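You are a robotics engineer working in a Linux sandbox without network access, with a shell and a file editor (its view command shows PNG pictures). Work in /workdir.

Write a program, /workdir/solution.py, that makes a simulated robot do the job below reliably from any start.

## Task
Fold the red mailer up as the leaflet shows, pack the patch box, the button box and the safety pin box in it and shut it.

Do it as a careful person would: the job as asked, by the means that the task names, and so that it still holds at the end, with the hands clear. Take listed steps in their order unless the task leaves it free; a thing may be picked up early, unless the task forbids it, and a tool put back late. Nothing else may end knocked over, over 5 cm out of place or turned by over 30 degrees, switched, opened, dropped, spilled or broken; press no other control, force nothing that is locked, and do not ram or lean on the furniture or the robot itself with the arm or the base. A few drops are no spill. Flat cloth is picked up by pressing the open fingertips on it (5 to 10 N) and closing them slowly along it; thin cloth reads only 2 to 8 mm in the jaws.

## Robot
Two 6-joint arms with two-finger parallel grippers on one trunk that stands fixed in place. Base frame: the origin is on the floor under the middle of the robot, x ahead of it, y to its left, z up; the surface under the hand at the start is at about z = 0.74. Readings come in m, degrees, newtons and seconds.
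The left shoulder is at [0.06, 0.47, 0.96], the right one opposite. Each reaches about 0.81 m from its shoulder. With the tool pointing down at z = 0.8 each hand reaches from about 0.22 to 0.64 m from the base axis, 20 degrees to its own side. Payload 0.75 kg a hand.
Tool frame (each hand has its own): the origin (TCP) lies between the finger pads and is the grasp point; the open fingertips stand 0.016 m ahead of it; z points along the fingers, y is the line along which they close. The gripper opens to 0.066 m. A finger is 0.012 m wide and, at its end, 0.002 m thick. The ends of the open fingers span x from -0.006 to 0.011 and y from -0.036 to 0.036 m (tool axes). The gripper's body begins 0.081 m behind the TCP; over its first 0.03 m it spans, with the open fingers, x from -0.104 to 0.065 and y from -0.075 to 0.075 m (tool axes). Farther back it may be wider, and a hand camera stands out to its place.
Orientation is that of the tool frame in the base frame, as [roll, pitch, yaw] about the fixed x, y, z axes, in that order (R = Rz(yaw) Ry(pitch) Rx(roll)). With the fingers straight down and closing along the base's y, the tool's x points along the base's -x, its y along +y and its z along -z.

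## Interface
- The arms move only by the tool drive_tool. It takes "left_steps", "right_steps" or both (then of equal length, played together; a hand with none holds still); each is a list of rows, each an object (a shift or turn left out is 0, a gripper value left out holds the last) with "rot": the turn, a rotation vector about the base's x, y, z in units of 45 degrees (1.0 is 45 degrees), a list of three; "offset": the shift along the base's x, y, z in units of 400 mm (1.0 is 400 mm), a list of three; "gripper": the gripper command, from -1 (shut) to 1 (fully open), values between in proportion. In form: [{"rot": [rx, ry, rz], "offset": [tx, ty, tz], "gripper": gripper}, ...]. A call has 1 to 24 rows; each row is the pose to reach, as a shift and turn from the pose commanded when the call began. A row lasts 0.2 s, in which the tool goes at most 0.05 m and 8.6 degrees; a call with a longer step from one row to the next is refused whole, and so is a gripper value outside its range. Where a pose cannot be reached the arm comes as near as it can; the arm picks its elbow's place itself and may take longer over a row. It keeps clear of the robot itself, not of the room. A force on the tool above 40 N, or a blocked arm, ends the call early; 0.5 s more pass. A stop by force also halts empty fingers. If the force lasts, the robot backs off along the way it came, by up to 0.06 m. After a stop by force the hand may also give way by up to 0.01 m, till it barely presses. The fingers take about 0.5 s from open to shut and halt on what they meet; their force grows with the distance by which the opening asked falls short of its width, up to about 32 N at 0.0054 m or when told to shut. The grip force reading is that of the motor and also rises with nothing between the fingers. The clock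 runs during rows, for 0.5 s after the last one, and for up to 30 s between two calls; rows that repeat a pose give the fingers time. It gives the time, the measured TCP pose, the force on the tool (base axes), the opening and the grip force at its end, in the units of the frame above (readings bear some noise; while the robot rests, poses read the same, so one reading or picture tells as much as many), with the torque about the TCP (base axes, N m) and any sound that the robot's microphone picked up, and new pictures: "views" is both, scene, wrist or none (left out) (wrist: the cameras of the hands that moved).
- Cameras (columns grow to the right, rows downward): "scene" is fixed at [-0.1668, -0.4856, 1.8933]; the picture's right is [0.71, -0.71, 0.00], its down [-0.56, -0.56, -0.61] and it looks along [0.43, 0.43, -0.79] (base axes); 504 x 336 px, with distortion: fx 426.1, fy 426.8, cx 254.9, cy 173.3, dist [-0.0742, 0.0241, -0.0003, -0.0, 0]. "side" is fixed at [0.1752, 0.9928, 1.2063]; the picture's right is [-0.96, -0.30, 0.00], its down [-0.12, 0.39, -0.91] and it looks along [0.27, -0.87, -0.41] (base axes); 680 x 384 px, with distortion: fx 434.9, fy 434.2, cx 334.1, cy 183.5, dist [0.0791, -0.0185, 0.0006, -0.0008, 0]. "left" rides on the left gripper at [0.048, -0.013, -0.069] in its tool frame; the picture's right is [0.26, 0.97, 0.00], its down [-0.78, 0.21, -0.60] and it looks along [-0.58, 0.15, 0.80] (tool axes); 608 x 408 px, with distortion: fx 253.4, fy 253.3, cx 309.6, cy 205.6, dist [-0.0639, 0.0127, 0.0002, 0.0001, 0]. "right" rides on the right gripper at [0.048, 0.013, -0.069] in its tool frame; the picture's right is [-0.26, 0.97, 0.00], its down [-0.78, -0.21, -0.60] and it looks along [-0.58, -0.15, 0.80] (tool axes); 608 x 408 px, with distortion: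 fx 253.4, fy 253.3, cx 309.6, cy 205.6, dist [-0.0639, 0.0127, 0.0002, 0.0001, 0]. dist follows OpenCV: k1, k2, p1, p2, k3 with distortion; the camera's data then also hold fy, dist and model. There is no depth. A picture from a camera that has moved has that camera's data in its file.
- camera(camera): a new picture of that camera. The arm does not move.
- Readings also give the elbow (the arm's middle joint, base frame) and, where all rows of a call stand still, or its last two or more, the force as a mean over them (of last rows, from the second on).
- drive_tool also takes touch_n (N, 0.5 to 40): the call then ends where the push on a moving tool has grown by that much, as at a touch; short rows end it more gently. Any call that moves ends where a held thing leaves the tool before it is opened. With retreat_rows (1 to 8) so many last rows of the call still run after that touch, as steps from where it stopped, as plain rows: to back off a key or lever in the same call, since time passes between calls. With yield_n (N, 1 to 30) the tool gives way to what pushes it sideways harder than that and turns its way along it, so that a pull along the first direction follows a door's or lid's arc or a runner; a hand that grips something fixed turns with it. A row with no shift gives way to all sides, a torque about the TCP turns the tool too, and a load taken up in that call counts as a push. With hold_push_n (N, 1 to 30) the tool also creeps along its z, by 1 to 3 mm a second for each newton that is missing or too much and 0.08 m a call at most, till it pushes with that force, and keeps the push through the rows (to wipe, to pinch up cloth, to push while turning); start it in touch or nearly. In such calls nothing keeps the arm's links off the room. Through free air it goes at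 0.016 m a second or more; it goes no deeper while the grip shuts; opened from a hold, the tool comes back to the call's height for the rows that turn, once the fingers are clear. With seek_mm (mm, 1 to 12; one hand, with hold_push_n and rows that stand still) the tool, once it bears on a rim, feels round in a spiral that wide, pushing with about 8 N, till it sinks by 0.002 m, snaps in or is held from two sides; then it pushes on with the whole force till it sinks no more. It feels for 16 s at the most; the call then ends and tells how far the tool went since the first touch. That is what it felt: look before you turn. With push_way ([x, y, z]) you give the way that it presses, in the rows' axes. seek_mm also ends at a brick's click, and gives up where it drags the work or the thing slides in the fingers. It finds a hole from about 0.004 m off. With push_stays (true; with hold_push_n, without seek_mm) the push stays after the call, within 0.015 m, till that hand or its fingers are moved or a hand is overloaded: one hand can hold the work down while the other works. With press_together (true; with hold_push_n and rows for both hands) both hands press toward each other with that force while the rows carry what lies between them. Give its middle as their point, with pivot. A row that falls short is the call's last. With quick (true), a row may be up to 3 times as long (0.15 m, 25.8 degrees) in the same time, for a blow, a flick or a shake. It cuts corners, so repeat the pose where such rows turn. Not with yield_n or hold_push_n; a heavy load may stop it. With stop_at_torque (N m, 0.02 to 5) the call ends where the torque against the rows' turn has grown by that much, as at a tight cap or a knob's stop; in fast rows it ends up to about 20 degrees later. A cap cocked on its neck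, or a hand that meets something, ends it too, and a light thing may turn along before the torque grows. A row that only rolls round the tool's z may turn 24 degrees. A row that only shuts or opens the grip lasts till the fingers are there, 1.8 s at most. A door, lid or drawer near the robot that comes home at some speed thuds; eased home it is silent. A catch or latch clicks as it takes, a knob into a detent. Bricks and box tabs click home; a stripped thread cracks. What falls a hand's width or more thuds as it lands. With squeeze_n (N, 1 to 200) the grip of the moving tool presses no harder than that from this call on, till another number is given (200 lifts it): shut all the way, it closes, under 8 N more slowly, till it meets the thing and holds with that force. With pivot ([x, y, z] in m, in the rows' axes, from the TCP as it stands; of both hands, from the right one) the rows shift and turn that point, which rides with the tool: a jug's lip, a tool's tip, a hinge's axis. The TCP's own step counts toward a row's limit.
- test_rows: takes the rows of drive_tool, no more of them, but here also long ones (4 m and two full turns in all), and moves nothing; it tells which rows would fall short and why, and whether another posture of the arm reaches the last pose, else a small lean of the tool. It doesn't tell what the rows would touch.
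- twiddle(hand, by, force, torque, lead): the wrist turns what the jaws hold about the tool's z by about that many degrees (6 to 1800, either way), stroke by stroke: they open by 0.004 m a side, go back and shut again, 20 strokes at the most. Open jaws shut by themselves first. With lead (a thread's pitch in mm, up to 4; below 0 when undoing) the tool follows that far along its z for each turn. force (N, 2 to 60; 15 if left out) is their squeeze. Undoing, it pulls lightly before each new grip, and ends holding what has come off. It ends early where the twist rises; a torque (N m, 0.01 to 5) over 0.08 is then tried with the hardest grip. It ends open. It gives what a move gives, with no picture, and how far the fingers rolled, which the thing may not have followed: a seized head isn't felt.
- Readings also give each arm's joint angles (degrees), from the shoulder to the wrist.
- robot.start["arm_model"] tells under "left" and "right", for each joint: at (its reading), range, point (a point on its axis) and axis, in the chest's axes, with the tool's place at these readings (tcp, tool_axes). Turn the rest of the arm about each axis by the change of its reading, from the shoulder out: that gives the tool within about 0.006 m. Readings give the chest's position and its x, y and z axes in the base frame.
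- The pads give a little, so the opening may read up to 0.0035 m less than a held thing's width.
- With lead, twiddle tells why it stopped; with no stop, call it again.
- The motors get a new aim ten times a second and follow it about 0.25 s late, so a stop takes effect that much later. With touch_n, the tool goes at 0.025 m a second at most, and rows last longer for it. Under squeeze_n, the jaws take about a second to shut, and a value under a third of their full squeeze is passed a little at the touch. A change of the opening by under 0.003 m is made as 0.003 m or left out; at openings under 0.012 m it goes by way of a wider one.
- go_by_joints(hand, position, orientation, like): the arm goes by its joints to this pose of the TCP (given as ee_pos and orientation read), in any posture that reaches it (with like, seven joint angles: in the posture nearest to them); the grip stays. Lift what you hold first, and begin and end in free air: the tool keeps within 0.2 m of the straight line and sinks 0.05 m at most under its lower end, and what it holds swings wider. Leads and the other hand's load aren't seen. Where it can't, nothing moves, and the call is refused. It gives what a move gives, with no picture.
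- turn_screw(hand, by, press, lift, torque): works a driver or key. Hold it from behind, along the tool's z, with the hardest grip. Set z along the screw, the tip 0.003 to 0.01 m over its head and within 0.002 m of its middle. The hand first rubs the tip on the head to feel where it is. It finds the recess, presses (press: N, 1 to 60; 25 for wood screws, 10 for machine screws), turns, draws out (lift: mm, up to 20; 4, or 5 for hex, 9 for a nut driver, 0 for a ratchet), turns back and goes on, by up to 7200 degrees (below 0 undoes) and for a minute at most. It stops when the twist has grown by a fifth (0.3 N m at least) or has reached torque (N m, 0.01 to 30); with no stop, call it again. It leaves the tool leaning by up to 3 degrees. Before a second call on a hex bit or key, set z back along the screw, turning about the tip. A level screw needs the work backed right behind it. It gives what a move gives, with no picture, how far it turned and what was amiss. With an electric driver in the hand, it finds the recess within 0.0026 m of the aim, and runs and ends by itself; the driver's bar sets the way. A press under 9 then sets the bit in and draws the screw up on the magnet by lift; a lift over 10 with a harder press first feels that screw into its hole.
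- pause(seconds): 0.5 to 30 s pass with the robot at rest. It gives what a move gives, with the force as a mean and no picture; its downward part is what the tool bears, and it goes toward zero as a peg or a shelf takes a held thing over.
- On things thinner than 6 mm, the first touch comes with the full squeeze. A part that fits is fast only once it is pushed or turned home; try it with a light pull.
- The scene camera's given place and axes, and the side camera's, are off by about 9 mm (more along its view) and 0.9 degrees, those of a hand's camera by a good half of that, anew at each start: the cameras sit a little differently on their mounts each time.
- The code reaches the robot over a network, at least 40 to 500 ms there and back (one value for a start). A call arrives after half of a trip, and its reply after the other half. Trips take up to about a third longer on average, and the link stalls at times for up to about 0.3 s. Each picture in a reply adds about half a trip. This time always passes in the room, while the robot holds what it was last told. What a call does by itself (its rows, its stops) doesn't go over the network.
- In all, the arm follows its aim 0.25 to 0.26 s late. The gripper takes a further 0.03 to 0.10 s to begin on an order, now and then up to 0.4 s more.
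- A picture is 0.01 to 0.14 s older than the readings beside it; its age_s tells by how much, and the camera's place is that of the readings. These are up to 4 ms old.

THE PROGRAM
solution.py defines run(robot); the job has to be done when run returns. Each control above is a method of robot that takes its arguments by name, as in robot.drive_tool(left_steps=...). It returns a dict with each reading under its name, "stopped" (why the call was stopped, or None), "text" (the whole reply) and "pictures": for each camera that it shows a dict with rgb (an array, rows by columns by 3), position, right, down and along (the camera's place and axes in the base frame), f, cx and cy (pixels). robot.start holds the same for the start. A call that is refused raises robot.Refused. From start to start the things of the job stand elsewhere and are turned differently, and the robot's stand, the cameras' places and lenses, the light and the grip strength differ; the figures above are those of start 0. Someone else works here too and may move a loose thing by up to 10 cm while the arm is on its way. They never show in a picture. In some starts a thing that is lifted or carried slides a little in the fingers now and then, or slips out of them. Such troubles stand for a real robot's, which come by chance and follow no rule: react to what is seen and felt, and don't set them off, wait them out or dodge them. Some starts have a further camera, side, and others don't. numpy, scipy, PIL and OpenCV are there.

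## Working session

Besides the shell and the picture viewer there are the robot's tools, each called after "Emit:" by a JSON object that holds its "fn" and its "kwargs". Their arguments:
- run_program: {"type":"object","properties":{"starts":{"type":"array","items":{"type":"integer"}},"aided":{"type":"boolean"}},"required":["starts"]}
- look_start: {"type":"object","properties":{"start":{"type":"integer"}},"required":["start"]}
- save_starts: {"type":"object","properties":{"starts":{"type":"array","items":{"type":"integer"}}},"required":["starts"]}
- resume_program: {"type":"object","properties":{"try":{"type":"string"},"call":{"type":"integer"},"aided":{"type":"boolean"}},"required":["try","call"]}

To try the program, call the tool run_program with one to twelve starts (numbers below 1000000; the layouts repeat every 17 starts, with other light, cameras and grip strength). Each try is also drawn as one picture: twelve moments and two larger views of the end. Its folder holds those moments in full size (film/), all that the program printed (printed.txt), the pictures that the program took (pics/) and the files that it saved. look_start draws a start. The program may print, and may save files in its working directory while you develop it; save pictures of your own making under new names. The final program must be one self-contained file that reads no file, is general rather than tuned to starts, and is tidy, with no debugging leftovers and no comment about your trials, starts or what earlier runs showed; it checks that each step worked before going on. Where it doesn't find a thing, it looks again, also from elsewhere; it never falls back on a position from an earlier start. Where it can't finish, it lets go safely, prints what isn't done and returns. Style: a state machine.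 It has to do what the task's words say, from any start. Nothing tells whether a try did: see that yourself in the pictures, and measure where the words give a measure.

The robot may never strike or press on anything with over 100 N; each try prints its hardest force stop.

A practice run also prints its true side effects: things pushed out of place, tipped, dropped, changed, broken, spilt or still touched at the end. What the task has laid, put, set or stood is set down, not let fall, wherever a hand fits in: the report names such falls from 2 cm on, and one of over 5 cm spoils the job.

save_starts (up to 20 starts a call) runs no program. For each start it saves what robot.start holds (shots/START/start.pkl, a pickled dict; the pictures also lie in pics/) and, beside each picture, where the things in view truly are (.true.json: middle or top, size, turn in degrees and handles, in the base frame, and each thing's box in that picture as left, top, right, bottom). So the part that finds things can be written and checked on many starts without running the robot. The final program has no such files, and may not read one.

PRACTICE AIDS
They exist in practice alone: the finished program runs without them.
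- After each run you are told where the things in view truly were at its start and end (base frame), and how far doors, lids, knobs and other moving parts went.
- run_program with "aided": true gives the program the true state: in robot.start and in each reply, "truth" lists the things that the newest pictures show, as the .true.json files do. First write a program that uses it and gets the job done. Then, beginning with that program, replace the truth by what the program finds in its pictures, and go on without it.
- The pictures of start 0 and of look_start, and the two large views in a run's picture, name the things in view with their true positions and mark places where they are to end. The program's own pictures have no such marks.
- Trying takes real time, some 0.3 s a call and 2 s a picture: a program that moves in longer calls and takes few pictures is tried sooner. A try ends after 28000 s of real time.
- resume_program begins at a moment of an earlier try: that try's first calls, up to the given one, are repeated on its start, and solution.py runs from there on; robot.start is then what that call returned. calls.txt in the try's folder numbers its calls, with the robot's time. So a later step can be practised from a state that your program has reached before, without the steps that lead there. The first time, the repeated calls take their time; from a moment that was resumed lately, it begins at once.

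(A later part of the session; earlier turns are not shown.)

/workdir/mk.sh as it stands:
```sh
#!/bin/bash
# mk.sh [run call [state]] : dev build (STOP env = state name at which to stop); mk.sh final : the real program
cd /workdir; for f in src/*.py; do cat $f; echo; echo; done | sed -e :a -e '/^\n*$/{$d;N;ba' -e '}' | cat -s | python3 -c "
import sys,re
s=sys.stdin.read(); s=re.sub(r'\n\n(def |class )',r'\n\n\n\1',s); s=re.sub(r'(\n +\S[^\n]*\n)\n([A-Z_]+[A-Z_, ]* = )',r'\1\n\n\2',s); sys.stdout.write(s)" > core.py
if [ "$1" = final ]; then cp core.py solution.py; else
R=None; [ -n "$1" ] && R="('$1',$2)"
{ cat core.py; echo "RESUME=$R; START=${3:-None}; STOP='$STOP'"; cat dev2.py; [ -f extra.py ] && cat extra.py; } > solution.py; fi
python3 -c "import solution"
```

```bash
cd /workdir; cat src/f_*; cat dev2.py lab.py
```

```text
STATIONS = [Place(*v) for v in ((0.44, 0.165, 29), (0.43, 0.17, 30), (0.43, 0.18, 33))]
SEARCH = ((0.42, -0.06), (0.45, -0.25), (0.3, -0.2), (0.36, 0.06))
GAP, FINGERS = (0.004, 0.0095), (-0.015, 0.013)
ROW = {'patch box': 1, 'button box': -1}
PACKING = aim(0, 10, 180)
ROW_END = 80
ROOM = A([[-51, -83], [60, 83]])


class Boxes(Bench):
    """The steps that move the three boxes, all with the right hand."""

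    def __init__(self, robot):
        super().__init__(robot)
        self.cartons = make_cartons()
        self.station, self.parked, self.carried, self.trail = None, set(), None, []

    def clear(self, poses, gap=0.01, angles=None, place=None):
        """Whether the open hand stays this far off the mailer in these poses."""
        P = np.vstack([p + HAND_POINTS @ R.T for p, R, *_ in poses])
        return gap_to_mailer(P, place or self.place, angles or self.angles) > gap

    def look_over(self, target, swing):
        """Pictures of this part of the table from the right hand and the fixed camera."""
        pose = self.gaze(self.right, target, swing, 8, 0, 0.3)
        if pose is None or not self.clear([pose]):
            return []
        self.rig.jump(self.right, pose)
        views = self.rig.look(self.right, self.scene)
        self.free |= bare_table(views[0])
        return views

    def look_for(self, box):
        """Searches for a box, first where it was last seen."""
        targets = ([] if box.centre is None else [box.centre]) + [A([x, y, TABLE]) for x, y in SEARCH]
        for swing, target in itertools.product((40, -30), targets):
            self.rest(self.right)
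            if box.find(self.look_over(target, swing)):
                return
        raise Trouble(f'the {box.name} cannot be found')

    def find_boxes(self):
        views = [view for x, y in SEARCH[:3] for view in self.look_over(A([x, y, TABLE]), 40)]
        for box in self.cartons:
            if not box.find(views):
                self.look_for(box)
            self.free |= box.covers(CELLS, (0.012, 0.012))
        self.free = cv2.morphologyEx(self.free.astype('uint8'), cv2.MORPH_CLOSE, np.ones((3, 3))) > 0
        self.station = self.choose_station()
        return True

    def choose_station(self):
        """Where the front and back walls are folded: the first place at which the blank's far half has room."""
        room = clearance(self.free)

        def margin(place):
            P = RIM @ place.R.T + place.t
            return min(cells(room, P[P[:, 0] > 0.45]).min(), 0.018)

        return max(STATIONS, key=margin)

    def packing_grasp(self, box, gap=0.0, angles=None, place=None):
        """Axes with which the hand can take a box and carry it into the mailer, or None."""
        place = place or self.place
        goal = place.at(0, 0, 100), place.R @ PACKING
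        for azimuth in sorted((wrap(box.yaw), wrap(box.yaw + 180)), key=lambda a: abs(a + 40)):
            R = aim(azimuth, 10, 180)
            poses = [(box.centre + EZ * up, R) for up in (-0.003, 0.04)]
            if abs(azimuth) < 165 and self.right.reaches(poses + [goal]) and self.clear(poses, gap, angles, place):
                return R
        return None

    def spots(self, box):
        """The box in all places that keep out of the folding's way and from which it can be packed, the best first."""
        X, Y, _ = np.moveaxis(MIDDLE.local(CELLS), -1, 0)
        taken = ~self.free | ((abs(X) < 72) & (Y > -300)) | under_mailer(self.station.local(CELLS) / 1000, margin=0.015)
        room, found = clearance(~taken), []
        for x, y, yaw in itertools.product(np.arange(0.24, 0.61, 0.01), np.arange(-0.37, -0.15, 0.008), (0, -90)):
            spot = box.moved(A([x, y, TABLE + box.size[2] / 2]), yaw)
            spare = cells(room, spot.footprint()).min()
            if spare > 0.007 and self.packing_grasp(spot, 0.015, TRAY, MIDDLE) is not None:
                found.append((math.hypot(x - 0.5, y + 0.27) - 3 * min(spare, 0.02), spot))
        return [spot for _, spot in sorted(found, key=lambda pair: pair[0])]

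    def plan_parking(self, waiting):
        """The place for the first of these boxes that leaves room for the rest, or None."""
        def apart(spots, other):
            return [(spot, P) for spot, P in spots if not other.covers(P, GAP).any()]

        def first(choices):
            return next((spot for spot, _ in choices[0]
                         if len(choices) == 1 or first([apart(spots, spot) for spots in choices[1:]])), None)

        choices = [[(spot, spot.footprint(GAP)) for spot in self.spots(box)] for box in waiting]
        for i, other in itertools.product(range(len(waiting)), self.cartons):
            if other not in waiting[:i + 1]:
                choices[i] = apart(choices[i], other)
        return first(choices)

    def hover(self, box, choose):
        """Brings the open hand over a box and makes sure of its place; choose() gives the hand's axes."""
        arm, sure = self.right, False
        for _ in range(5):
            R, thought = choose(), box.centre
            if R is None:
                return None
            self.rig.jump(arm, (thought + EZ * 0.07, R))
            self.rig.move(arm, (thought + EZ * 0.04, R, OPEN))
            views = self.rig.look(arm)
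            seen = box.fit(views, box.centre, box.yaw) or box.find(views)
            if not (seen or sure):
                self.look_for(box)
            near = np.linalg.norm(box.centre - thought) < 0.012
            if near and (seen or sure):
                return choose()
            sure = near
        return None

    def pick(self, box, R):
        """Takes the box by its long sides and lifts it a little."""
        arm, at = self.right, box.centre - EZ * 0.003
        self.rig.move(arm, (at + EZ * 0.018, R, box.size[1] + 0.014))
        self.rig.settle(arm)
        self.rig.move(arm, (at, R, None), step=0.006, touch_n=16)
        self.rig.move(arm, *[(at, R, 0)] * 3, squeeze_n=10)
        if not self.has(box):
            self.back_off(arm)
            return False
        self.carried, self.trail = box, []
        self.carry((at + EZ * 0.028, R), step=0.012)
        return True

    def carry(self, *poses, **options):
        """Takes the carried box through these poses and remembers the way back."""
        for p, R, *_ in poses:
            self.trail.append(self.right.goal)
            self.rig.move(self.right, (p, R, 0), carrying=True, **options)

    def put_back(self):
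        """Returns a box that is still in the hand to where it was picked up."""
        box, self.carried = self.carried, None
        if box and self.has(box):
            self.rig.move(self.right, *((*pose, 0) for pose in self.trail[::-1]), step=0.012)
            self.back_off(self.right)

    def has(self, box):
        return self.pinches(self.right, box.size[1] * 1000 - 5, box.size[1] * 1000 + 3)

    def set_down(self, box, centre, R, spare):
        """Lowers the carried box to this place and opens the fingers by the spare width."""
        arm = self.right
        p, axes = arm.tip()
        yaw = math.degrees(math.atan2(axes[1, 1], axes[0, 1])) - 90
        if box.fit(self.rig.look(arm), p + EZ * 0.003, yaw, held=True):
            centre = centre - R[:, 0] * (axes[:, 0] @ (box.centre - p - EZ * 0.003)) * [1, 1, 0]
        if not self.has(box):
            raise Stopped(arm, f'the {box.name} has slipped out')
        at = centre - EZ * 0.0035
        self.carry((A([*at[:2], p[2]]), R), (at + EZ * 0.018, R), step=0.02)
        self.rig.settle(arm)
        self.carry((at, R), step=0.005)
        self.carried = None
        self.rig.move(arm, *[(at, R, box.size[1] + spare)] * 2, squeeze_n=200)
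        self.rig.move(arm, (at + EZ * 0.02, R, None), (A([*at[:2], max(p[2], TABLE + 0.05)]), R, None), step=0.015)
        box.centre, box.yaw, box.pitch = centre, math.degrees(math.atan2(R[1, 1], R[0, 1])) - 90, 0

    def slide(self, box, R, move, offset=(0, 0, 0), height=0.05):
        """Presses on top of a box with the fingertips and slides it; the fingers go farther, since they slip."""
        arm, start = self.right, box.centre + offset + EZ * (box.size[2] / 2 + 0.0049 * abs(R[2, 0]))
        end = start + 1.3 * move + 0.004 * unit(move)
        self.rig.move(arm, (start + EZ * height, R, 0.016), (start + EZ * 0.006, R, None))
        self.rig.settle(arm)
        self.rig.move(arm, (start, R, None), (start, R, None, -EZ * 8), (end, R, None, -EZ * 8), (end, R, None),
                      (end + EZ * 0.01, R, None), step=0.005)
        self.rig.move(arm, (end + EZ * height, R, OPEN))
        box.centre = box.centre + move

    def has_room(self, box, margin=(0, 0)):
        """Whether a box, grown by this margin, keeps off the other boxes."""
        P = box.footprint(margin)
        return not any(other.covers(P).any() for other in self.cartons if other.name != box.name)

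    def plan_slide(self, box, grasp):
        """The hand's axes and the shortest move for sliding a box to where grasp(box) finds a way to take it."""
        for length, way in itertools.product((0.03, 0.06, 0.09, 0.13), range(0, 360, 30)):
            move = rz(way) @ EX * length
            track = [box.moved(box.centre + move * share, box.yaw) for share in (0.3, 0.7, 1, 1.3)]
            P = np.vstack([spot.footprint() for spot in track]) * [1, 1, 0] + EZ * (TABLE + CARD / 2)
            if (cells(self.free, P).mean() < 0.9 or gap_to_mailer(P, self.place, self.angles) < 0
                    or not all(map(self.has_room, track)) or any(grasp(spot) is None for spot in track[1:])):
                continue
            for tilt, swing, roll in itertools.product((15, 30, 45), (180, 135, 225, 90, 270), (0, 180)):
                R = aim(way + swing, tilt, roll)
                poses = [(box.centre + shift, R) for shift in (EZ * 0.07, EZ * 0.01, EZ * 0.01 + 1.3 * move)]
                if self.right.reaches(poses) and self.clear(poses, 0.004):
                    return R, move
        return None, None

    def fetch(self, box, grasp):
        """Picks a box up with the axes grasp(box), after sliding it to a better place if need be; gives those axes."""
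        for _ in range(4):
            R = self.hover(box, lambda: grasp(box))
            if R is not None:
                return R if self.pick(box, R) else None
            if self.hover(box, lambda: self.plan_slide(box, grasp)[0]) is not None:
                self.slide(box, *self.plan_slide(box, grasp))
            elif grasp(box) is None:
                break
        raise Trouble(f'the {box.name} is out of reach')

    def park(self, box):
        """Sets a box aside, out of the way of the folding."""
        arm, waiting = self.right, [box] + [b for b in self.cartons if b is not box and b.name not in self.parked]
        spot = self.plan_parking(waiting)
        if spot is None:
            raise Trouble('there is no room to set the boxes aside')

        def ways(lying):
            """The axes with which the hand can take the box as it lies, and those with which it can set it down."""
            for tilt, start, end in itertools.product((10, -10, 22, -22, -32), (lying.yaw, lying.yaw + 180),
                                                      (spot.yaw, spot.yaw + 180)):
                first, last = aim(start, tilt, 180), aim(end, tilt, 180)
                poses = [(lying.centre + EZ * 0.07, first), (lying.centre - EZ * 0.003, first), (spot.centre, last)]
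                if abs(wrap(end - start)) < 150 and self.has_room(lying, FINGERS) and arm.reaches(poses):
                    return first, last
            return None, None

        if self.fetch(box, lambda lying: ways(lying)[0]) is None:
            return False
        if not self.has_room(spot, GAP):
            self.put_back()
            return False
        final = ways(box)[1]
        self.carry((spot.centre + EZ * 0.025, final))
        self.set_down(box, spot.centre, final, 0.012)
        self.parked.add(box.name)
        return box.fit(self.rig.look(arm), box.centre, box.yaw)

    def corners(self, box):
        """The least and the greatest X and Y of a box in the mailer's frame."""
        P = self.place.local(box.footprint())[:, :2]
        return P.min(0), P.max(0)

    def look_inside(self, *boxes):
        """Measures the mailer and boxes that have been put into it."""
        y = np.clip(self.place.local(boxes[0].centre)[1] / 2, -25, 20)
        self.go(self.right, ((-5, y, 110), PACKING, 66))
        self.survey(self.right, self.left)
        views = self.rig.look(self.right)
        return all([box.fit(views, box.centre, box.yaw) or box.find(views, CARD) for box in boxes])

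    def pack(self, box):
        """Carries a box round the lid's wing and sets it down in the mailer, as far to its side as the fingers allow."""
        arm = self.right
        self.hands_off()
        if box.name not in self.parked and self.look_inside(box) and self.packed(box):
            return True
        if box.name in ROW:
            y = 18 if ROW[box.name] > 0 else -27
        else:
            y = (self.corners(self.cartons[0])[0][1] + self.corners(self.cartons[1])[1][1]) / 2
        self.jump(arm, ((-20, -260, 120), PACKING))
        self.go(arm, ((self.place.local(box.centre)[0], -265, 90), PACKING, 66))
        if self.fetch(box, self.packing_grasp) is None:
            return False
        self.parked.discard(box.name)
        way = (self.place.local(box.centre)[0], -250, 35), (-5, -240, 35), (-5, -150, 100), (0, y, 100)
        self.carry(*(self.place.pose(point, PACKING) for point in way))
        self.set_down(box, self.place.at(3, y, 11), self.place.R @ PACKING, 0.012 if box.name in ROW else 0.004)
        return self.look_inside(box) and self.packed(box)

    def packed(self, box):
        return np.all(abs(self.place.local(box.centre)[:2]) < (55, 88))

    def shove(self, box, side, way):
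        """Pushes a packed box by so many millimetres toward its side, with the back of the shut fingers."""
        arm, (x, y, _) = self.right, self.place.local(box.centre)
        touch = y - side * (box.size[1] * 500 + 6)

        def at(beyond, z):
            return (x + 2, touch + side * beyond, z), rz(4 * side) @ PACKING, 0

        self.hold(self.left, on_wall)
        self.go(arm, at(-10, 100), at(-10, 30))
        self.go(arm, at(-10, 9), at(way - 1.5, 9), step=0.006)
        lag = side * (at(way, 9)[0][1] - self.place.local(arm.tip()[0])[1])
        self.go(arm, at(way - 1.5 + max(lag, 0), 9), step=0.003)
        self.go(arm, at(way - 10, 12), at(way - 10, 100))
        box.centre, box.yaw = self.place.at(x, y + side * way, 11), self.place.yaw

    def stow(self, box):
        """Pushes a packed box out to its end of the row, which leaves room for the fingers in the middle."""
        side = ROW[box.name]
        for _ in range(4):
            low, high = self.corners(box)
            way = ROW_END - max(side * low[1], side * high[1])
            if way < 2.5:
                return True
            self.shove(box, side, way)
            if not self.look_inside(box):
                break
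        return False

    def tidy_row(self):
        """Slides any packed box back that lies where the lid's flaps will come down."""
        for _ in range(6):
            if not self.look_inside(*self.cartons[::-1]):
                return False
            overs = [np.maximum(ROOM[0] - low, 0) - np.maximum(high - ROOM[1], 0)
                     for low, high in map(self.corners, self.cartons)]
            over, box = max(zip(overs, self.cartons), key=lambda pair: abs(pair[0]).max())
            if not over.any():
                self.go(self.right, ((-20, -260, 120), PACKING, 66))
                return True
            side, move = ROW.get(box.name, 0), self.place.R @ [*(over + 3 * np.sign(over)), 0] / 1000
            self.hold(self.left, on_wall)
            self.slide(box, self.place.R @ aim(30 * side, 18, 180), move, self.place.R @ A([0, -0.012 * side, 0]), 0.08)
        return False
# appended to the real program in dev builds: logging, truth comparison, checkpoints
import sys; sys.path.insert(0,'/workdir')
import lab, pickle, time
NAMES={'front':'front wall','back':'back wall','lid':'lid','tuck':'tuck flap'}
for _s,_w in (('l','left'),('r','right')):
    NAMES.update({_s+'fe':_w+' front ear',_s+'be':_w+' back ear',_s+'w':_w+' lid wing',_s+'o':_w+' outer wall',_s+'t':_w+' wall top',_s+'i':_w+' inner wall'})
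def exact_place(T):
    m=T['red mailer']; pl=Place(m['centre'][0],m['centre'][1],m['yaw']+90); U=[(0,0)]; V=[m['centre'][:2]]
    for n,u in (('front wall',(-59,0)),('back wall',(59,0)),('left outer wall',(0,98.3)),('right outer wall',(0,-98.3))):
        if n in T: U.append(u); V.append(T[n]['pivot'][:2])
    U=A(U)/1000; V=A(V); f=least_squares(lambda x:np.append((U@rz(x[2])[:2,:2].T+x[:2]-V).ravel(),(x[2]-pl.yaw)*.001),[pl.x,pl.y,pl.yaw]); return Place(*f.x)
class Dev(Job):
    def true(self):
        P=self.rig.robot; return {k:P.ALL[n]['now'] for k,n in NAMES.items() if n in P.ALL}
    def perr(self):
        T=self.rig.robot.ALL
        if 'red mailer' not in T: return '(%.3f %.3f %.0f)'%(self.place.x,self.place.y,self.place.yaw)
        e=exact_place(T); return '(%.3f %.3f %.0f) err %.1f %.1f %.1f'%(e.x,e.y,e.yaw,*e.local(self.place.t)[:2],self.place.yaw-e.yaw)+(' tilt%d'%T['red mailer']['tilt'] if T['red mailer']['tilt'] else '')
    def survey(self,*arms,**g):
        P=self.rig.robot; before=(self.place,dict(self.angles)); look=self.rig.look; got=[]
        self.rig.look=lambda *e:(got.append(look(*e)),got[-1])[1]
        try: best=super().survey(*arms,**g)
        finally: del self.rig.look
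        t=self.true(); ks=[k for k in self.angles if k in g or (k in('front','back','lid') and abs(self.angles[k])>3) or abs(t.get(k,self.angles[k])-self.angles[k])>5]
        print('   [%d] survey %s h%d/%d v%.1f '%(P.n,self.perr(),best['hits'],best['sought'],best['vague']*1000)+' '.join('%s=%.0f%s'%(k,self.angles[k],'/%.0f'%t[k] if k in t else '') for k in ks))
        pickle.dump(dict(n=P.n,views=[dict(v.__dict__,rgb=v.rgb.astype('uint8')) for v in got[0]],place=before[0].__dict__,angles=before[1],guess=g,true=t,T=dict(P.ALL)),open('sv_%04d.pkl'%P.n,'wb'))
        return best
    def pinches(self,arm,a,b):
        ok=super().pinches(arm,a,b); print('   [%d] width %.1f%s'%(self.rig.robot.n,arm.width*1000,'' if ok else ' !!')); return ok
    def take_sights(self,c):
        ok=super().take_sights(c); print('   sights',[len(e.sights) for e in (self.scene,*self.rig.arms)],'fingers',[len(a.finger_fits) for a in self.rig.arms],'miss %.2f'%MISS[-1] if MISS else '',self.place and self.perr(),self.left.offsets,self.right.offsets); return ok
    def boxes(self):
        T=self.rig.robot.ALL; out=[]
        for b in self.cartons:
            if b.centre is None: continue
            s='%s (%.3f %.3f %.0f)'%(b.name[:3],*b.centre[:2],wrap(b.yaw,180))
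            if b.name in T: t=T[b.name]; s+=' err %s'%np.append((b.centre-t['centre'])*1e3,wrap(b.yaw-t['yaw'],180)).round()+(' tilt%d'%t['tilt'] if t.get('tilt') else '')
            out.append(s)
        return '; '.join(out)
    def attempt(self,state):
        name=state.name; P=self.rig.robot
        if name=='look at the mailer': super().attempt(state); return
        i=[s[0] for s in self.states()].index(name)
        if STOP and name==STOP: raise Trouble('dev stop')
        print('[%d] t=%.0f #%d %s'%(P.n,P.time,i,name)); lab.save2(self,P.n,i)
        ok=super().attempt(state)
        if 'box' in name: print('   ',self.boxes())
        if not ok: print('   FAILED',name,' '.join('%s=%.0f'%kv for kv in self.true().items() if abs(kv[1])>3))
        return ok
MISS=[]; _cal=calibrate
def calibrate(*a):
    r=_cal(*a); MISS.append(r[1]); return r
def recal(job):
    if job.places:
        job.places,m=calibrate((job.scene,*job.rig.arms),job.places); print('recal %.2f'%m)
        for a in job.rig.arms: a.goal=a.tip(a.aim)
_settle=Rig.settle; SET=[]
def _s(self,arm):
    log=[]; mv=self.move
    def note(): log.append(dict(n=self.robot.n,side=arm.side,e=arm.tip()[0]-arm.goal[0],q=arm.q.copy(),aim=arm.solve(*arm.goal,arm.aim),way=arm.way.copy(),trim=arm.trim.copy(),cmd=arm.inverse(*arm.command,arm.q),load=arm.loads(arm.q)))
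    self.move=lambda *a,**k:(mv(*a,**k),note()); note()
    try: _settle(self,arm)
    finally: del self.move
    SET.append(log); pickle.dump(SET,open('settle.pkl','wb'))
    if np.linalg.norm(log[-1]['e'])>.0025: print('   [%d] unsettled'%self.robot.n,log[-1]['e']*1e3)
Rig.settle=_s
def body(P):
    PROXY.append(P)
    if RESUME:
        job,i=lab.load2(*RESUME,P,globals()); job.holds={k:(globals()[v[0]],v[1][-2::-1]) if isinstance(v[0],str) else v for k,v in job.holds.items()}; job.__dict__.setdefault('trail',[]); job.work(i if START is None else START)
    else: Dev(P).work()
def run(robot): lab.main(robot,body)
_fit=Carton.fit; PROXY=[]
def _cfit(self,views,centre,yaw,held=False):
    ok=_fit(self,views,centre,yaw,held)
    if PROXY:
        P=PROXY[0]; pickle.dump(dict(views=[dict(v.__dict__,rgb=v.rgb.astype('uint8')) for v in views],name=self.name,centre=centre,yaw=yaw,held=held,ok=ok,T=P.ALL.get(self.name)),open('bx_%04d_%s.pkl'%(P.n,self.name[:3]),'wb'))
        if not ok: print('   [%d] no fit %s'%(P.n,self.name))
    return ok
Carton.fit=_cfit
"dev harness: logging robot proxy, truth, checkpoints"
import pickle, contextlib, glob, time, traceback, numpy as np
np.set_printoptions(precision=1,suppress=True,linewidth=170)
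DRY=False
class Proxy:
    def __init__(s,robot,n0=0):
        s._r=robot; s.start=robot.start; s.Refused=robot.Refused; s.n=n0; s.log=[]; s.T={}; s.ALL={}; s.time=0; s.note('start',{},robot.start)
    def note(s,name,kw,r):
        if r.get('truth'): s.T={t['name'].replace('red mailer ',''):t for t in r['truth']}; s.ALL.update(s.T)
        s.time=r.get('time_s',s.time)
        s.log.append(dict(n=s.n,name=name,kw=kw,r={k:v for k,v in r.items() if k!='pictures'}))
        if r.get('stopped'): print('   [%d] stopped:'%s.n,r['stopped'][:140])
        for l in r.get('text','').split('\n'):
            if 'short by' in l or 'sound' in l or 'heard' in l: print('   [%d]'%s.n,l[:200])
    def __getattr__(s,name):
        if name.startswith('_'): raise AttributeError(name)
        def f(**kw):
            s.n+=1; r=getattr(s._r,name)(**kw); s.note(name,kw,r); return r
        return f
    def angles(s,tag=''):
        m=s.T.get('red mailer',{})
        print('[%d]'%s.n,tag,m.get('centre'),m.get('yaw',-90)+90,m.get('tilt'),{short(k):v['now'] for k,v in s.T.items() if abs(v.get('now',0))>0.9})
def short(k):
    k=k.replace(' wall','').replace('lid wing','wing'); w=k.split()
    return k if len(w)==1 else ''.join(x[0] for x in w)
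def save(job,name):
    rig=getattr(job,'rig',job); r=rig.robot; rig.robot=None
    import copy
    pickle.dump((r.n,freeze(job)),open(f'ck_{name}.pkl','wb')); rig.robot=r; print('CHECKPOINT',name,'call',r.n)
def freeze(o,memo=None):
    memo={} if memo is None else memo
    if id(o) in memo: return memo[id(o)]
    if type(o).__name__=='function': return {'__fn':o.__name__}
    if isinstance(o,dict): return {k:freeze(v,memo) for k,v in o.items()}
    if isinstance(o,(list,tuple)): return type(o)(freeze(v,memo) for v in o)
    if hasattr(o,'__dict__') and not callable(o):
        d=memo[id(o)]={'__cls':type(o).__name__}; d.update({k:freeze(v,memo) for k,v in o.__dict__.items()}); return d
    return o
def thaw(o,G,memo=None):
    memo={} if memo is None else memo
    if id(o) in memo: return memo[id(o)]
    if isinstance(o,dict):
        if '__fn' in o: return G[o['__fn']]
        if '__cls' in o:
            x=memo[id(o)]=object.__new__(G[o['__cls']]); x.__dict__.update({k:thaw(v,G,memo) for k,v in o.items() if k!='__cls'}); return x
        return {k:thaw(v,G,memo) for k,v in o.items()}
    if isinstance(o,(list,tuple)): return type(o)(thaw(v,G,memo) for v in o)
    return o
def load(run,name,P,G):
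    n,o=pickle.load(open(glob.glob(f'/workdir/runs/{run}/ck_{name}.pkl')[0],'rb')); job=thaw(o,G); rig=getattr(job,'rig',job); rig.robot=P
    for a in rig.arms:
        if not hasattr(a,'push'): a.push=np.zeros(3)
    if P is not None: P.n=n
    return job
def main(robot,body):
    with open('out.txt','w',buffering=1) as f, contextlib.redirect_stdout(f):
        P=Proxy(robot); t=time.time()
        try: body(P)
        except Exception: traceback.print_exc(file=f)
        finally: pickle.dump(P.log,open('log.pkl','wb')); print('real time %.0f s'%(time.time()-t))
def save2(job,n,i):
    if DRY: return
    r=job.rig.robot; job.rig.robot=None
    try: pickle.dump((i,freeze(job)),open('ck_%04d.pkl'%n,'wb'))
    finally: job.rig.robot=r
def load2(run,n,P,G):
    i,o=pickle.load(open(rd(run)+'/ck_%04d.pkl'%n,'rb')); job=thaw(o,G); job.rig.robot=P; P.n=n
    return job,i
def rd(spec):
    "run folder from '48' or '48.3'"
    r,_,s=str(spec).partition('.'); return glob.glob('/workdir/runs/%03d_start%s'%(int(r),s or '*'))[0]
```

```bash
cd /workdir; cat src/b1* src/b2*
```

```text
class View:
    """A picture with its lens and the place of its camera."""

    def __init__(self, picture):
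        self.rgb = picture['rgb'].astype('float32')
        f = picture['f']
        self.K = A([[f, 0, picture['cx']], [0, picture.get('fy', f), picture['cy']], [0, 0, 1]])
        self.dist = A(picture.get('dist', [0] * 5), float)
        u, _, v = np.linalg.svd(np.column_stack([picture[k] for k in ('right', 'down', 'along')]))
        self.R, self.t = u @ v, A(picture['position'], float)
        self.slack = (0.0007, 0.003)

    def pixel(self, Q):
        """Pixels of points that are given in the camera's frame."""
        z = np.maximum(Q[..., 2], 1e-3)
        x, y = Q[..., 0] / z, Q[..., 1] / z
        k1, k2, p1, p2, k3 = self.dist
        r2 = np.minimum(x * x + y * y, 2.5)
        g = 1 + r2 * (k1 + r2 * (k2 + r2 * k3))
        u = x * g + 2 * p1 * x * y + p2 * (r2 + 2 * x * x)
        v = y * g + p1 * (r2 + 2 * y * y) + 2 * p2 * x * y
        return np.stack([self.K[0, 0] * u + self.K[0, 2], self.K[1, 1] * v + self.K[1, 2]], -1)

    def project(self, P):
        return self.pixel((P - self.t) @ self.R)

    def inside(self, uv, margin=4):
        h, w = self.rgb.shape[:2]
        return ((uv[..., 0] > margin) & (uv[..., 0] < w - 1 - margin)
                & (uv[..., 1] > margin) & (uv[..., 1] < h - 1 - margin))

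    def sees(self, P):
        Q = (P - self.t) @ self.R
        return (Q[..., 2] > 0.5 * np.linalg.norm(Q, axis=-1)) & self.inside(self.pixel(Q))

    def sample(self, uv):
        uv = uv.astype('float32')
        return cv2.remap(self.rgb, uv[..., 0], uv[..., 1], cv2.INTER_LINEAR)

    def normals(self, Q, along, outward):
        """Unit normals in the picture of edges that run along `along` through the points Q."""
        uv = self.pixel(Q)
        d = self.pixel(Q + along * 1e-4) - uv
        n = np.column_stack([d[:, 1], -d[:, 0]]) / (np.linalg.norm(d, axis=1, keepdims=True) + 1e-12)
        return uv, n * np.where(np.sum((self.pixel(Q + outward * 1e-4) - uv) * n, 1) < 0, -1, 1)[:, None]

    def gradients(self, Q, n):
        """How far the pixels move along n when the points Q move by a metre along each axis."""
        uv = self.pixel(Q)
        return np.stack([np.sum((self.pixel(Q + e * 1e-5) - uv) * n, 1) / 1e-5 for e in np.eye(3)], 1)


def excess(c, i, j):
    """By what share the colours c hold more of channel i than of channel j."""
    return (c[..., i] - c[..., j]) / (c[..., i] + c[..., j] + 6)


def redness(c):
    return excess(c, 0, 1)


def is_card(c):
    return (redness(c) > 0.2) & (excess(c, 1, 2) < 0.2)


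def is_yellow(c):
    return (excess(c, 1, 2) > 0.3) & (redness(c) > 0) & (redness(c) < 0.24)


def is_blue(c):
    return (excess(c, 2, 0) > 0.1) & (excess(c, 2, 1) > 0.08)


def is_green(c):
    return (redness(c) < -0.21) & (excess(c, 1, 2) > 0.1)


def is_white(c):
    return (c.min(-1) > 0.76 * c.max(-1)) & (c.min(-1) > 80) & (redness(c) > -0.045)


def is_table(c):
    green = c[..., 1]
    return (redness(c) < np.where(green > 30, -0.02, -0.04)) & (green > 14) & (green > 0.97 * c[..., 2])


def card_on_table(c):
    """Rates each step of the profiles c as a change from card to table."""
    red, table = redness(c), is_table(c)
    ok = (red[:, :-14] > 0.17) & (red[:, 2:-12] > 0.17) & table[:, 12:-2] & table[:, 14:]
    return np.where(ok, red[:, 5:-9] - red[:, 9:-5], -9), c[..., 0] - c[..., 1]


def card_on_light(c):
    """The same, where the background may also be something as light as the card's red."""
    red, green = redness(c), c[..., 1]
    clear = is_table(c)[:, 12:] | ((red[:, 12:] < 0.05) & (green[:, 12:] > 1.1 * c[:, :-12, 0]))
    ok = (red[:, :-14] > 0.17) & (red[:, 2:-12] > 0.17) & clear[:, :-2] & clear[:, 2:]
    return np.where(ok, red[:, 5:-9] - red[:, 9:-5], -9), c[..., 0] - green


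def cut_on_card(c):
    """Rates each step of the profiles c as the middle of a pale cut edge with red card on both sides."""
    red = redness(c)
    sides = np.minimum(red[:, :-14], red[:, 14:])
    middle = (red[:, 6:-8] + red[:, 7:-7] + red[:, 8:-6]) / 3
    dip = np.maximum(np.percentile(red, 70, axis=1, keepdims=True) - 0.03 - red, 0)
    return np.where(sides > 0.25, sides - middle - 0.04, -9), -200 * (np.cumsum(dip, 1) - dip / 2)


def finger_on_light(c):
    """Rates each step of the profiles c as a change from a dark finger to something lighter."""
    v = c.max(2)
    dark, light = np.maximum(v[:, :-14], v[:, 2:-12]), np.minimum(v[:, 12:-2], v[:, 14:])
    ok = (dark < 70) & (light > 1.6 * dark + 12)
    return np.where(ok, (v[:, 9:-5] - v[:, 5:-9]) / (light + 5) - 0.1, -9), -v


def find_edges(view, uv, n, reach, rate):
    """Looks along the normals n for the edge that `rate` describes; gives its pixels and which are found."""
    steps = np.arange(-reach - 4, reach + 4.01, 0.5)
    score, level = rate(view.sample(uv[:, None] + n[:, None] * steps[None, :, None]))
    score = score - 0.003 * abs(steps[7:-7])
    rows, k = np.arange(len(uv)), score.argmax(1)
    window = level[rows[:, None], k[:, None] + np.arange(15)]
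    high, low = window[:, :3].mean(1, keepdims=True), window[:, -3:].mean(1, keepdims=True)
    share = np.clip((window - low) / np.maximum(high - low, 1), -0.2, 1.2)
    found = uv + n * (steps[k + 7] + (share.sum(1) - 7.5) * 0.5)[:, None]
    return found, (score[rows, k] > 0) & view.inside(found)


def fit_pose(view, R, t, edges, rate, reaches, slack):
    """Fits the pose (R, t) of a rigid thing in the camera's frame to its edges in the picture."""
    R0, t0 = R, t
    for reach in reaches:
        P, along, outward = edges(-R.T @ t)
        Q = P @ R.T + t
        uv, n = view.normals(Q, along @ R.T, outward @ R.T)
        found, good = find_edges(view, uv, n, reach, rate)
        good &= (Q[:, 2] > 0.02) & view.inside(uv)
        if good.sum() < 15:
            return None
        P, n, found = P[good], n[good], found[good]
        for _ in range(6):
            Q = P @ R.T + t
            miss = np.sum((found - view.pixel(Q)) * n, 1)
            G = view.gradients(Q, n)
            J = np.hstack([G, np.cross(Q, G)])
            scale = max(0.5, min(reach / 2, 1.5 * np.median(abs(miss))))
            weight = 1 / (1 + (miss / scale) ** 2)
            info = J.T @ (J * weight[:, None])
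            gone = np.append(t - R @ R0.T @ t0, rotv(R @ R0.T))
            prior = (2 * scale / np.repeat(slack, 3)) ** 2
            x = np.linalg.solve(info + np.diag(prior), J.T @ (weight * miss) - prior * gone)
            R, t = rotm(x[3:]) @ R, rotm(x[3:]) @ t + x[:3]
    return dict(R=R, t=t, info=info, hits=int((abs(miss) < 1).sum()), found=len(miss))


def outline_points(gap=0.001):
    """Points round each flat panel: its number, the points, their outward normals and which border on card."""
    shapes = [(p[3] * 1e4).astype('float32') for p in PANELS.values()]
    found = []
    for part, (name, (_, _, _, poly)) in enumerate(PANELS.items()):
        for a, b in zip(poly, np.roll(poly, -1, 0)):
            length, d = np.linalg.norm(b - a), unit(b - a)
            out, count = A([d[1], -d[0]]), int(length / 0.004) - 1
            for s in np.linspace(0.004, length - 0.004, count) if count > 1 else [length / 2]:
                p = a + d * s
                covered = any(cv2.pointPolygonTest(shape, tuple((p + out * e) * 1e4), False) >= 0
                              for shape in shapes for e in (0.001, gap))
                if not (name in ('li', 'ri') and abs(p[1]) > 0.248 and 0.016 < abs(p[0]) < 0.046):
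                    found.append((part, [*p, 0], [*out, 0], covered))
    return [A(column) for column in zip(*found)]


def make_rim():
    _, points, normals, covered = outline_points(0.007)
    return points[~covered], normals[~covered]


RIM, RIM_NORMALS = make_rim()


def blank_edges(eye):
    facing = np.sum((eye - RIM) * RIM_NORMALS, 1) > 0
    return RIM + np.where(facing, CARD / 2, CARD)[:, None] * EZ, np.cross(EZ, RIM_NORMALS), RIM_NORMALS


def fit_blank(view, place):
    """The pose of the flat blank in the camera's frame, if enough of its outline is seen."""
    fit = fit_pose(view, view.R.T @ place.R, view.R.T @ (place.t - view.t), blank_edges, card_on_table,
                   (40, 25, 14, 8, 4, 3), (0.04, 0.15))
    return fit if fit and fit['hits'] > 70 and fit['hits'] > 0.85 * fit['found'] else None


def finger_edges(width):
    """The edges of both fingertips that the hand's camera sees, in the frame of the tips."""
    points, along, outward = [], [], []
    for s in (1, -1):
        mirror = A([1, s, 1])
        for start, d, steps in (([4.86, 2.29, 0], [0.205, 0.415, -1], np.linspace(3, 25, 12)),
                                ([-4.86, 0, 0], [-0.357, 0.097, -1], np.linspace(3, 25, 12)),
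                                ([-4.86, 0, 0], [1, 0, 0], np.linspace(1.5, 8.2, 10))):
            for k in steps:
                p = A(start) + A(d) * k
                points.append((p / 1000 + EY * width / 2) * mirror)
                along.append(A(d) * mirror)
                outward.append(unit(p - [0, 2, -8]) * mirror)
    return A(points), A(along), A(outward)


def fit_shape(views, shape, x, slack, reaches):
    """Fits the parameters x of a jointed shape to its edges in several pictures, which may each be a little off.

    Gives the parameters, their spread, and for each edge point that was sought its part and if it was hit."""
    start, x, size = A(x, float), A(x, float), len(x)
    views = [copy.copy(view) for view in views]
    slack = np.concatenate([slack, *(np.repeat(view.slack, 3) for view in views)])
    gone = np.zeros(len(slack))
    for reach in reaches:
        Rs, ts = shape.frames(x)
        nudged = [shape.frames(x + e * 1e-4) for e in np.eye(size)]
        dR, dt = A([R - Rs for R, _ in nudged]) / 1e-4, A([t - ts for _, t in nudged]) / 1e-4
        rows, misses, parts, seen = [np.zeros((0, len(slack)))], [[]], [[]], [np.zeros(0, bool)]
        for i, view in enumerate(views):
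            pixels = int(np.clip(view.K[0, 0] * reach / np.linalg.norm(ts[0] - view.t), 3, 45))
            for rate, part, P, along, outward in shape.edges(view, Rs, ts):
                if len(P) == 0:
                    continue
                Q = (P - view.t) @ view.R
                uv, n = view.normals(Q, along @ view.R, outward @ view.R)
                found, good = find_edges(view, uv, n, pixels, rate)
                G = view.gradients(Q, n)
                local = np.einsum('nj,njk->nk', P - ts[part], Rs[part])
                J = np.zeros((len(P), len(slack)))
                J[:, :size] = np.einsum('nj,mnj->nm', G @ view.R.T,
                                        np.einsum('mnjk,nk->mnj', dR[:, part], local) + dt[:, part])
                J[:, size + 6 * i:size + 6 * i + 6] = -np.hstack([G, np.cross(Q, G)])
                rows.append(J[good])
                misses.append(np.sum((found - uv) * n, 1)[good])
                parts.append(part)
                seen.append(good)
        J, miss, step = np.vstack(rows), np.concatenate(misses), np.zeros(len(slack))
        for _ in range(8):
            left = miss - J @ step
            scale = max(0.6, 1.5 * np.median(abs(left))) if len(left) else 1
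            weight = 1 / (1 + (left / scale) ** 2) ** 2 / (2 * scale) ** 2
            info = J.T @ (J * weight[:, None]) + np.diag(slack ** -2.0)
            step = np.linalg.solve(info, J.T @ (weight * miss) - gone / slack ** 2)
        gone += step
        x = start + gone[:size]
        for view, v in zip(views, step[size:].reshape(-1, 6)):
            view.t, view.R = view.t + view.R @ v[:3], view.R @ rotm(v[3:])
    hit = np.concatenate(seen)
    hit[hit.copy()] = abs(miss - J @ step) < 1.2
    return x, np.sqrt(np.diag(np.linalg.inv(info)))[:size], np.concatenate(parts).astype(int), hit


class Mailer:
    """The mailer as a jointed shape; its parameters are x, y, yaw and the angles of all creases."""

    names = list(PANELS)
    hulls = [cv2.convexHull(p[3].astype('float32'))[:, 0].astype(float) for p in PANELS.values()]
    part, points, normals, creased = outline_points()

    def frames(self, x):
        place, frames = Place(*x[:3]), panel_frames(dict(zip(self.names[1:], x[3:]))).values()
        return A([place.R @ R for R, _ in frames]), A([place.t + place.R @ (t + R[:, 2] * CARD / 2) for R, t in frames])

    def depth(self, eye, rays, Rs, ts):
        """How far along each ray the first panel lies."""
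        first = np.full(len(rays), np.inf)
        for hull, R, t in zip(self.hulls, Rs, ts):
            origin, way = (eye - t) @ R, rays @ R
            far = -origin[2] / (way[:, 2] + 1e-12)
            out = (np.roll(hull, -1, 0) - hull)[:, ::-1] * [1, -1]
            within = np.all((origin[:2] + way[:, :2] * far[:, None]) @ out.T < np.sum(out * hull, 1), 1)
            first = np.where(within & (far > 0), np.minimum(first, far), first)
        return first

    def edges(self, view, Rs, ts):
        """The edges in view: those with no card behind them, and cut edges that show as lines on card."""
        R = Rs[self.part]
        P = np.einsum('njk,nk->nj', R, self.points) + ts[self.part]
        out, up = np.einsum('njk,nk->nj', R, self.normals), R[:, :, 2]
        along, ray, far = np.cross(up, out), P - view.t, np.linalg.norm(P - view.t, axis=1)
        across = np.cross(along, ray)
        across *= (np.sign(np.sum(across * out, 1)) / np.linalg.norm(across, axis=1))[:, None]
        pixel, band = far / view.K[0, 0], CARD * abs(np.sum(across * up, 1))
        facing = (np.sum(ray * out, 1) < 0) & ~self.creased
        inner, here, close, outer = (self.depth(view.t, ray + across * (gap + k * pixel)[:, None], Rs, ts) * far - far
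                                     for gap, k in ((0, -3), (-0.0002, 0), (0.0006, 0), (CARD / 2, 2.5)))
        outer = np.minimum(close, outer)
        shown = (here > -0.003) & np.isfinite(inner) & view.sees(P)
        rim = shown & np.isinf(outer)
        line = shown & facing & (outer > 0.008) & ~rim & (band > 0.5 * pixel) & (band < 6.5 * pixel)
        edge = P + across * np.where(self.creased, CARD / 2, band * np.where(facing, -0.1, 0.5))[:, None]
        return [(card_on_light, self.part[rim], edge[rim], along[rim], across[rim]),
                (cut_on_card, self.part[line], P[line], along[line], across[line])]


def fit_mailer(views, place, angles, loose, far=0.012):
    """The mailer's place and crease angles as the pictures show them; loose: how far each angle may be off."""
    shape = Mailer()
    creases = shape.names[1:]
    x, spread, part, hit = fit_shape(
        views, shape, [place.x, place.y, place.yaw] + [angles.get(k, 0) for k in creases],
        [far, far, far * 300] + [loose.get(k, 0.7) for k in creases], (far, far * 0.6, 0.005, 0.003, 0.002))
    return dict(place=Place(*x[:3]), angles=dict(zip(creases, x[3:])), spread=dict(zip(creases, spread[3:])),
                vague=max(spread[0], spread[1], spread[2] / 500), hits=int(hit.sum()), sought=len(hit),
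                share={k: (int(hit[part == i].sum()), int((part == i).sum())) for i, k in enumerate(shape.names)})


class Carton:
    """One of the small boxes as a shape; its parameters are its place, its yaw and its pitch."""

    def __init__(self, name, size, paint):
        self.name, self.size, self.paint = name, A(size) / 1000, paint
        self.centre, self.yaw, self.pitch = None, 0.0, 0.0

    def frames(self, x):
        return A([rz(x[3]) @ rot(EY, x[4])]), A([x[:3]])

    def edges(self, view, Rs, ts):
        """The edges of its silhouette."""
        eye, half, found = (view.t - ts[0]) @ Rs[0], self.size / 2, []
        for i, j, k in ((0, 1, 2), (1, 2, 0), (2, 0, 1)):
            for a, b in ((1, 1), (1, -1), (-1, 1), (-1, -1)):
                if (a * eye[j] > half[j]) != (b * eye[k] > half[k]):
                    out = a * np.eye(3)[j] + b * np.eye(3)[k]
                    for s in np.arange(0.003 - half[i], half[i] - 0.002, 0.003):
                        found.append((out * half + s * np.eye(3)[i], np.eye(3)[i], out))
        P, along, out = (A(column) @ Rs[0].T for column in zip(*found))
        seen = view.sees(P + ts[0])
        return [(self.on_ground, np.zeros(seen.sum(), int), P[seen] + ts[0], along[seen], out[seen])]

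    def on_ground(self, c):
        """Rates each step of the profiles c as a change from this box to the table or to card."""
        own = self.paint(c)
        ground, inside = (is_table(c) | is_card(c)) & ~own, own | is_white(c)
        ok = (inside[:, :-14] | inside[:, 2:-12] | inside[:, 4:-10]) & ground[:, 12:-2] & ground[:, 14:]
        tint = c / (c.sum(2, keepdims=True) + 12)
        score = np.where(ok, abs(tint[:, 5:-9] - tint[:, 9:-5]).sum(2), -9)
        beyond = tint[np.arange(len(c)), score.argmax(1) + 13]
        return score, 500 * abs(tint - beyond[:, None]).sum(2)

    def footprint(self, margin=(0, 0)):
        """Points that cover its outline from above."""
        x, y = self.size[:2] / 2 + margin
        grid = np.stack(np.meshgrid(np.linspace(-x, x, 9), np.linspace(-y, y, 5), [0]), -1).reshape(-1, 3)
        return self.centre + grid @ rz(self.yaw).T

    def moved(self, centre, yaw):
        other = copy.copy(self)
        other.centre, other.yaw = centre, yaw
        return other

    def covers(self, P, margin=(0, 0)):
        """Which of the points lie over or under it."""
        return np.all(abs((P - self.centre) @ rz(self.yaw))[..., :2] < self.size[:2] / 2 + margin, -1)

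    def fit(self, views, centre, yaw, held=False):
        """Takes the pose that the pictures show near the given one, if they show the box there."""
        fits = [fit_shape(views, self, [*centre, yaw, self.pitch if held else 0],
                          [far, far, 0.008 if held else 0.002, 8, 10 if held else 0.3], (far, far * 0.6, 0.003, 0.002))
                for far in (0.008, 0.018)]
        x, spread, _, hit = max(fits, key=lambda fit: fit[3].sum())
        if hit.sum() < (20 if held else 30) or max(spread[:2]) > 0.003:
            return False
        self.centre, self.yaw, self.pitch = x[:3], x[3], x[4]
        return True

    def find(self, views, height=0.0):
        """Searches the pictures for it, lying flat at this height over the table."""
        top = TABLE + height + self.size[2]
        own, other = np.zeros((2, *GRID.shape[:2]), 'float32')
        for view in views:
            c = from_above(view, top)
            paint = self.paint(c)
            own += paint
            other += 0.5 * is_white(c) - ((is_table(c) | is_card(c)) & ~paint)
        half = self.size[:2] / 2
        for _ in range(3):
            score, centre, yaw = best_match(own + other, lambda P: np.where(
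                np.all(abs(P) < half, -1), 1, -0.5 * np.all(abs(P) < half + 0.012, -1)), 0.07, range(0, 180, 6),
                cv2.blur(own, (15, 15)) > 0.08)
            if centre is None:
                break
            if self.fit(views, [*centre, top - self.size[2] / 2], yaw):
                return True
            own[np.linalg.norm(GRID - centre, axis=2) < 0.05] = 0
        return False


def from_above(view, height=TABLE):
    """The colours that a picture shows on a level plane, cell by cell; black where it does not see."""
    P = CELLS + EZ * (height - TABLE)
    steep = view.t[2] - height > 0.4 * np.linalg.norm(P - view.t, axis=2)
    return view.sample(view.project(P)) * (view.sees(P) & steep)[..., None]


def best_match(evidence, template, radius, yaws, allowed=True):
    """The score, the place and the yaw at which a template agrees best with the evidence on the grid."""
    span = np.arange(-round(radius / CELL), round(radius / CELL) + 1) * CELL
    P, best = np.stack(np.meshgrid(span, span, indexing='ij'), -1), (0, None, None)
    for yaw in yaws:
        kernel = template(P @ rz(yaw)[:2, :2]).astype('float32')
        score = cv2.filter2D(evidence.astype('float32'), -1, kernel, borderType=cv2.BORDER_CONSTANT) * allowed
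        if score.max() > best[0]:
            best = score.max(), GRID[np.unravel_index(score.argmax(), score.shape)], yaw
    return best


def under_mailer(P, names=PANELS, margin=0.0):
    """Which of the points, given in metres in the mailer's frame, lie on these panels of the flat blank."""
    within = np.zeros(P.shape[:-1], bool)
    for name, hull in zip(Mailer.names, Mailer.hulls):
        if name in names:
            out = A([unit(d) for d in np.roll(hull, -1, 0) - hull])[:, ::-1] * [1, -1]
            within |= np.all(P[..., :2] @ out.T < np.sum(out * hull, 1) + margin, -1)
    return within


def gap_to_mailer(P, place, angles):
    """How near the points come to any panel."""
    P, gap = place.local(P) / 1000, np.inf
    for hull, (R, t) in zip(Mailer.hulls, panel_frames(angles).values()):
        Q, out = (P - t) @ R, A([unit(d) for d in np.roll(hull, -1, 0) - hull])[:, ::-1] * [1, -1]
        beside = (Q[:, :2] @ out.T - np.sum(out * hull, 1)).max(1)
        gap = min(gap, np.hypot(np.maximum(beside, 0), Q[:, 2] - CARD / 2).min() - CARD / 2)
    return gap


def find_blank(views):
    """Searches the pictures for the flat blank."""
    evidence = sum(is_card(c) * 1.0 - is_table(c) for c in map(from_above, views))
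    score, centre, yaw = best_match(evidence, lambda P: under_mailer(P, margin=0.001), 0.33, range(-180, 180, 4))
    return Place(*centre, yaw) if score * CELL ** 2 > 0.04 else None


def bare_table(view):
    """The cells of the grid in which a picture shows the table's own colour."""
    c = cv2.blur(from_above(view), (2, 2))
    tint, green = c / (c.sum(2, keepdims=True) + 1e-6) - 1 / 3, is_table(c)
    if green.sum() < 500:
        return green & False
    usual = np.median(tint[green], 0)
    return green & (np.linalg.norm(tint - usual, axis=2) < 0.55 * np.linalg.norm(usual))


def cells(grid, P):
    """The values of a grid at these points."""
    i, j = np.moveaxis(np.round((P[..., :2] - GRID[0, 0]) / CELL).astype(int), -1, 0)
    return grid[np.clip(i, 0, grid.shape[0] - 1), np.clip(j, 0, grid.shape[1] - 1)]


def clearance(free):
    """How far each cell of a grid lies from the nearest one that is not free."""
    return cv2.distanceTransform(free.astype('uint8'), cv2.DIST_L2, 5) * CELL


def make_cartons():
    return [Carton('patch box', (95, 52, 16), is_yellow), Carton('button box', (70, 46, 16), is_blue),
            Carton('safety pin box', (60, 40, 16), is_green)]
```

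```bash
cd /workdir; ./mk.sh; cat dry.py | head -60; (time python3 dry.py 0) 2>&1 | tail -50
```

```text
"dry.py start [x y yaw] : the whole job on the kinematic mock"
import sys,pickle,numpy as np,lab,lib0,mock,chk,core
from core import *
lab.DRY=True; core.GIVE[:]=0
def free_map(s):
    S=pickle.load(open(f'shots/{s}/start.pkl','rb')); T=lib0.truth(s); m=T['red mailer']; pl=Place(*m['centre'][:2],m['yaw']+90); V={k:View(p) for k,p in S['pictures'].items()}; p0=find_blank([V['scene'],V['left'],V['right']]); free=np.zeros(GRID.shape[:2],bool)
    for k in ('left','scene'):
        f=fit_blank(V[k],p0); V[k].R=pl.R@f['R'].T; V[k].t=pl.t-V[k].R@f['t']; free|=bare_table(V[k])
    # fill the table rectangle on the near right, which the start pictures show badly
    G=GRID; free|=(G[...,0]>pl.x-.148)&(G[...,0]<.6)&(G[...,1]>pl.y-.648)&(G[...,1]<.1)
    return free|under_mailer(pl.local(np.dstack([GRID,GRID[...,0]*0]))/1000,margin=.008)
class Dry(Job):
    station_given=None; start=0
    def take_sights(self,counts):
        for a in self.rig.arms: self.rest(a)
        if self.place is None:
            T=lib0.truth(self.start); m=T['red mailer']; self.place=Place(*m['centre'][:2],m['yaw']+90); self.free=free_map(self.start)
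            for b in self.cartons: b.centre,b.yaw=A(T[b.name]['centre']),T[b.name]['yaw']
        n=[]
        for arm,c in zip(self.rig.arms,counts):
            ps=[self.gaze(arm,self.place.at(20,arm.s*50,0),*w) for w in SIGHTS[:c]]; n.append(sum(p is not None for p in ps))
            for p in ps:
                if p: self.rig.jump(arm,p)
            self.rest(arm)
        if n!=list(counts): print('   sights',n)
        return True
    def survey(self,*arms,**g): self.angles.update({k:v[0] for k,v in g.items()})
    def pinches(self,*a): return True
    def choose_station(self):
        st=self.station_given or super().choose_station(); print('   station',st.x,st.y,st.yaw); return st
    def attempt(self,state):
        name,step,args=state[:3]
        if self.loud: print(name)
        mock.Mock.tag=name; self.rig.clicks=9; ok=super().attempt(state)
        if 'aside' in name: print('   ',name,args[0].centre*1000,round(wrap(args[0].yaw,180)),ok)
        return ok
    loud=True
    def look_inside(self,*b): super().look_inside(*b); return True
Rig.look=lambda s,*e:[View(s.robot.start['pictures']['scene'])]*len(e)
Carton.fit=lambda s,v,c,y,held=False:not held; Carton.find=lambda s,*a:True
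core.bare_table=lambda v:False
def make(s,station=None):
    P=lab.Proxy(mock.Mock(s)); J=Dry(P); J.start=s; J.station_given=station; mock.Mock.job=J; return J
if __name__=='__main__':
    a=sys.argv; J=make(int(a[1]),Place(*map(float,a[2:5])) if len(a)>4 else None); J.work(); print('sim time %.0f calls %d'%(J.rig.robot._r.time,J.rig.robot.n))
    pickle.dump(mock.Mock.low,open('v/low.pkl','wb'))
      ~ drive L.rail:lfe=6 L.cam-table=10 L.cam:lo=7 L.cam:lt=7 L.cam:li=7 L.q7=163
      ~ drive L.cam-table=11 L.cam:li=8
fold the left back ear
      ~ drive L.d405:lw=6
      ~ drive L.rail:lw=2 L.d405:lid=5 L.d405:lw=4 L.cam-table=11 L.cam:lo=8 L.cam:lt=8 L.q7=168
      ~ drive L.cam-table=12
fold the right front ear
      ~ drive L.rail:R.rail=6
      ~ drive R.q7=161
      ~ drive R.rail:rfe=6 R.cam-table=10 R.cam:ro=7 R.cam:rt=7 R.cam:ri=7 R.q7=161
      ~ drive R.cam-table=11 R.cam:ri=8
fold the right back ear
      ~ drive R.d405:rw=6
      ~ drive R.rail:rw=2 R.d405:lid=5 R.d405:rw=4 R.cam-table=11 R.cam:ro=8 R.cam:rt=8 R.q7=166
      ~ drive R.cam-table=12
lean the lid back
right the front wall
raise the right wall
      ~ drive L.motor:R.rail=4
roll the right wall
      ~ drive R.d405:lid=8 R.d405:rw=8
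      ~ drive R.d405:lid=8 R.d405:rw=8
lock the right wall
raise the left wall
      ~ drive L.rail:R.motor=4
roll the left wall
      ~ drive L.d405:lid=8 L.d405:lw=8
      ~ drive L.d405:lid=8 L.d405:lw=8
lock the left wall
press the right wall home
pack the patch box
stow the patch box
      ~ drive L.f-:R.rail=-2
      ~ drive L.f-:R.rail=-3
pack the button box
stow the button box
pack the safety pin box
tidy the row of boxes
fold the tuck flap
fold the right wing
      ~ drive R.rail:rw=0
fold the left wing
      ~ drive L.rail:lw=0
shut the lid
      ~ drive L.rail:lw=0
sim time 941 calls 369

real	2m22.876s
user	2m22.985s
sys	0m0.068s
```

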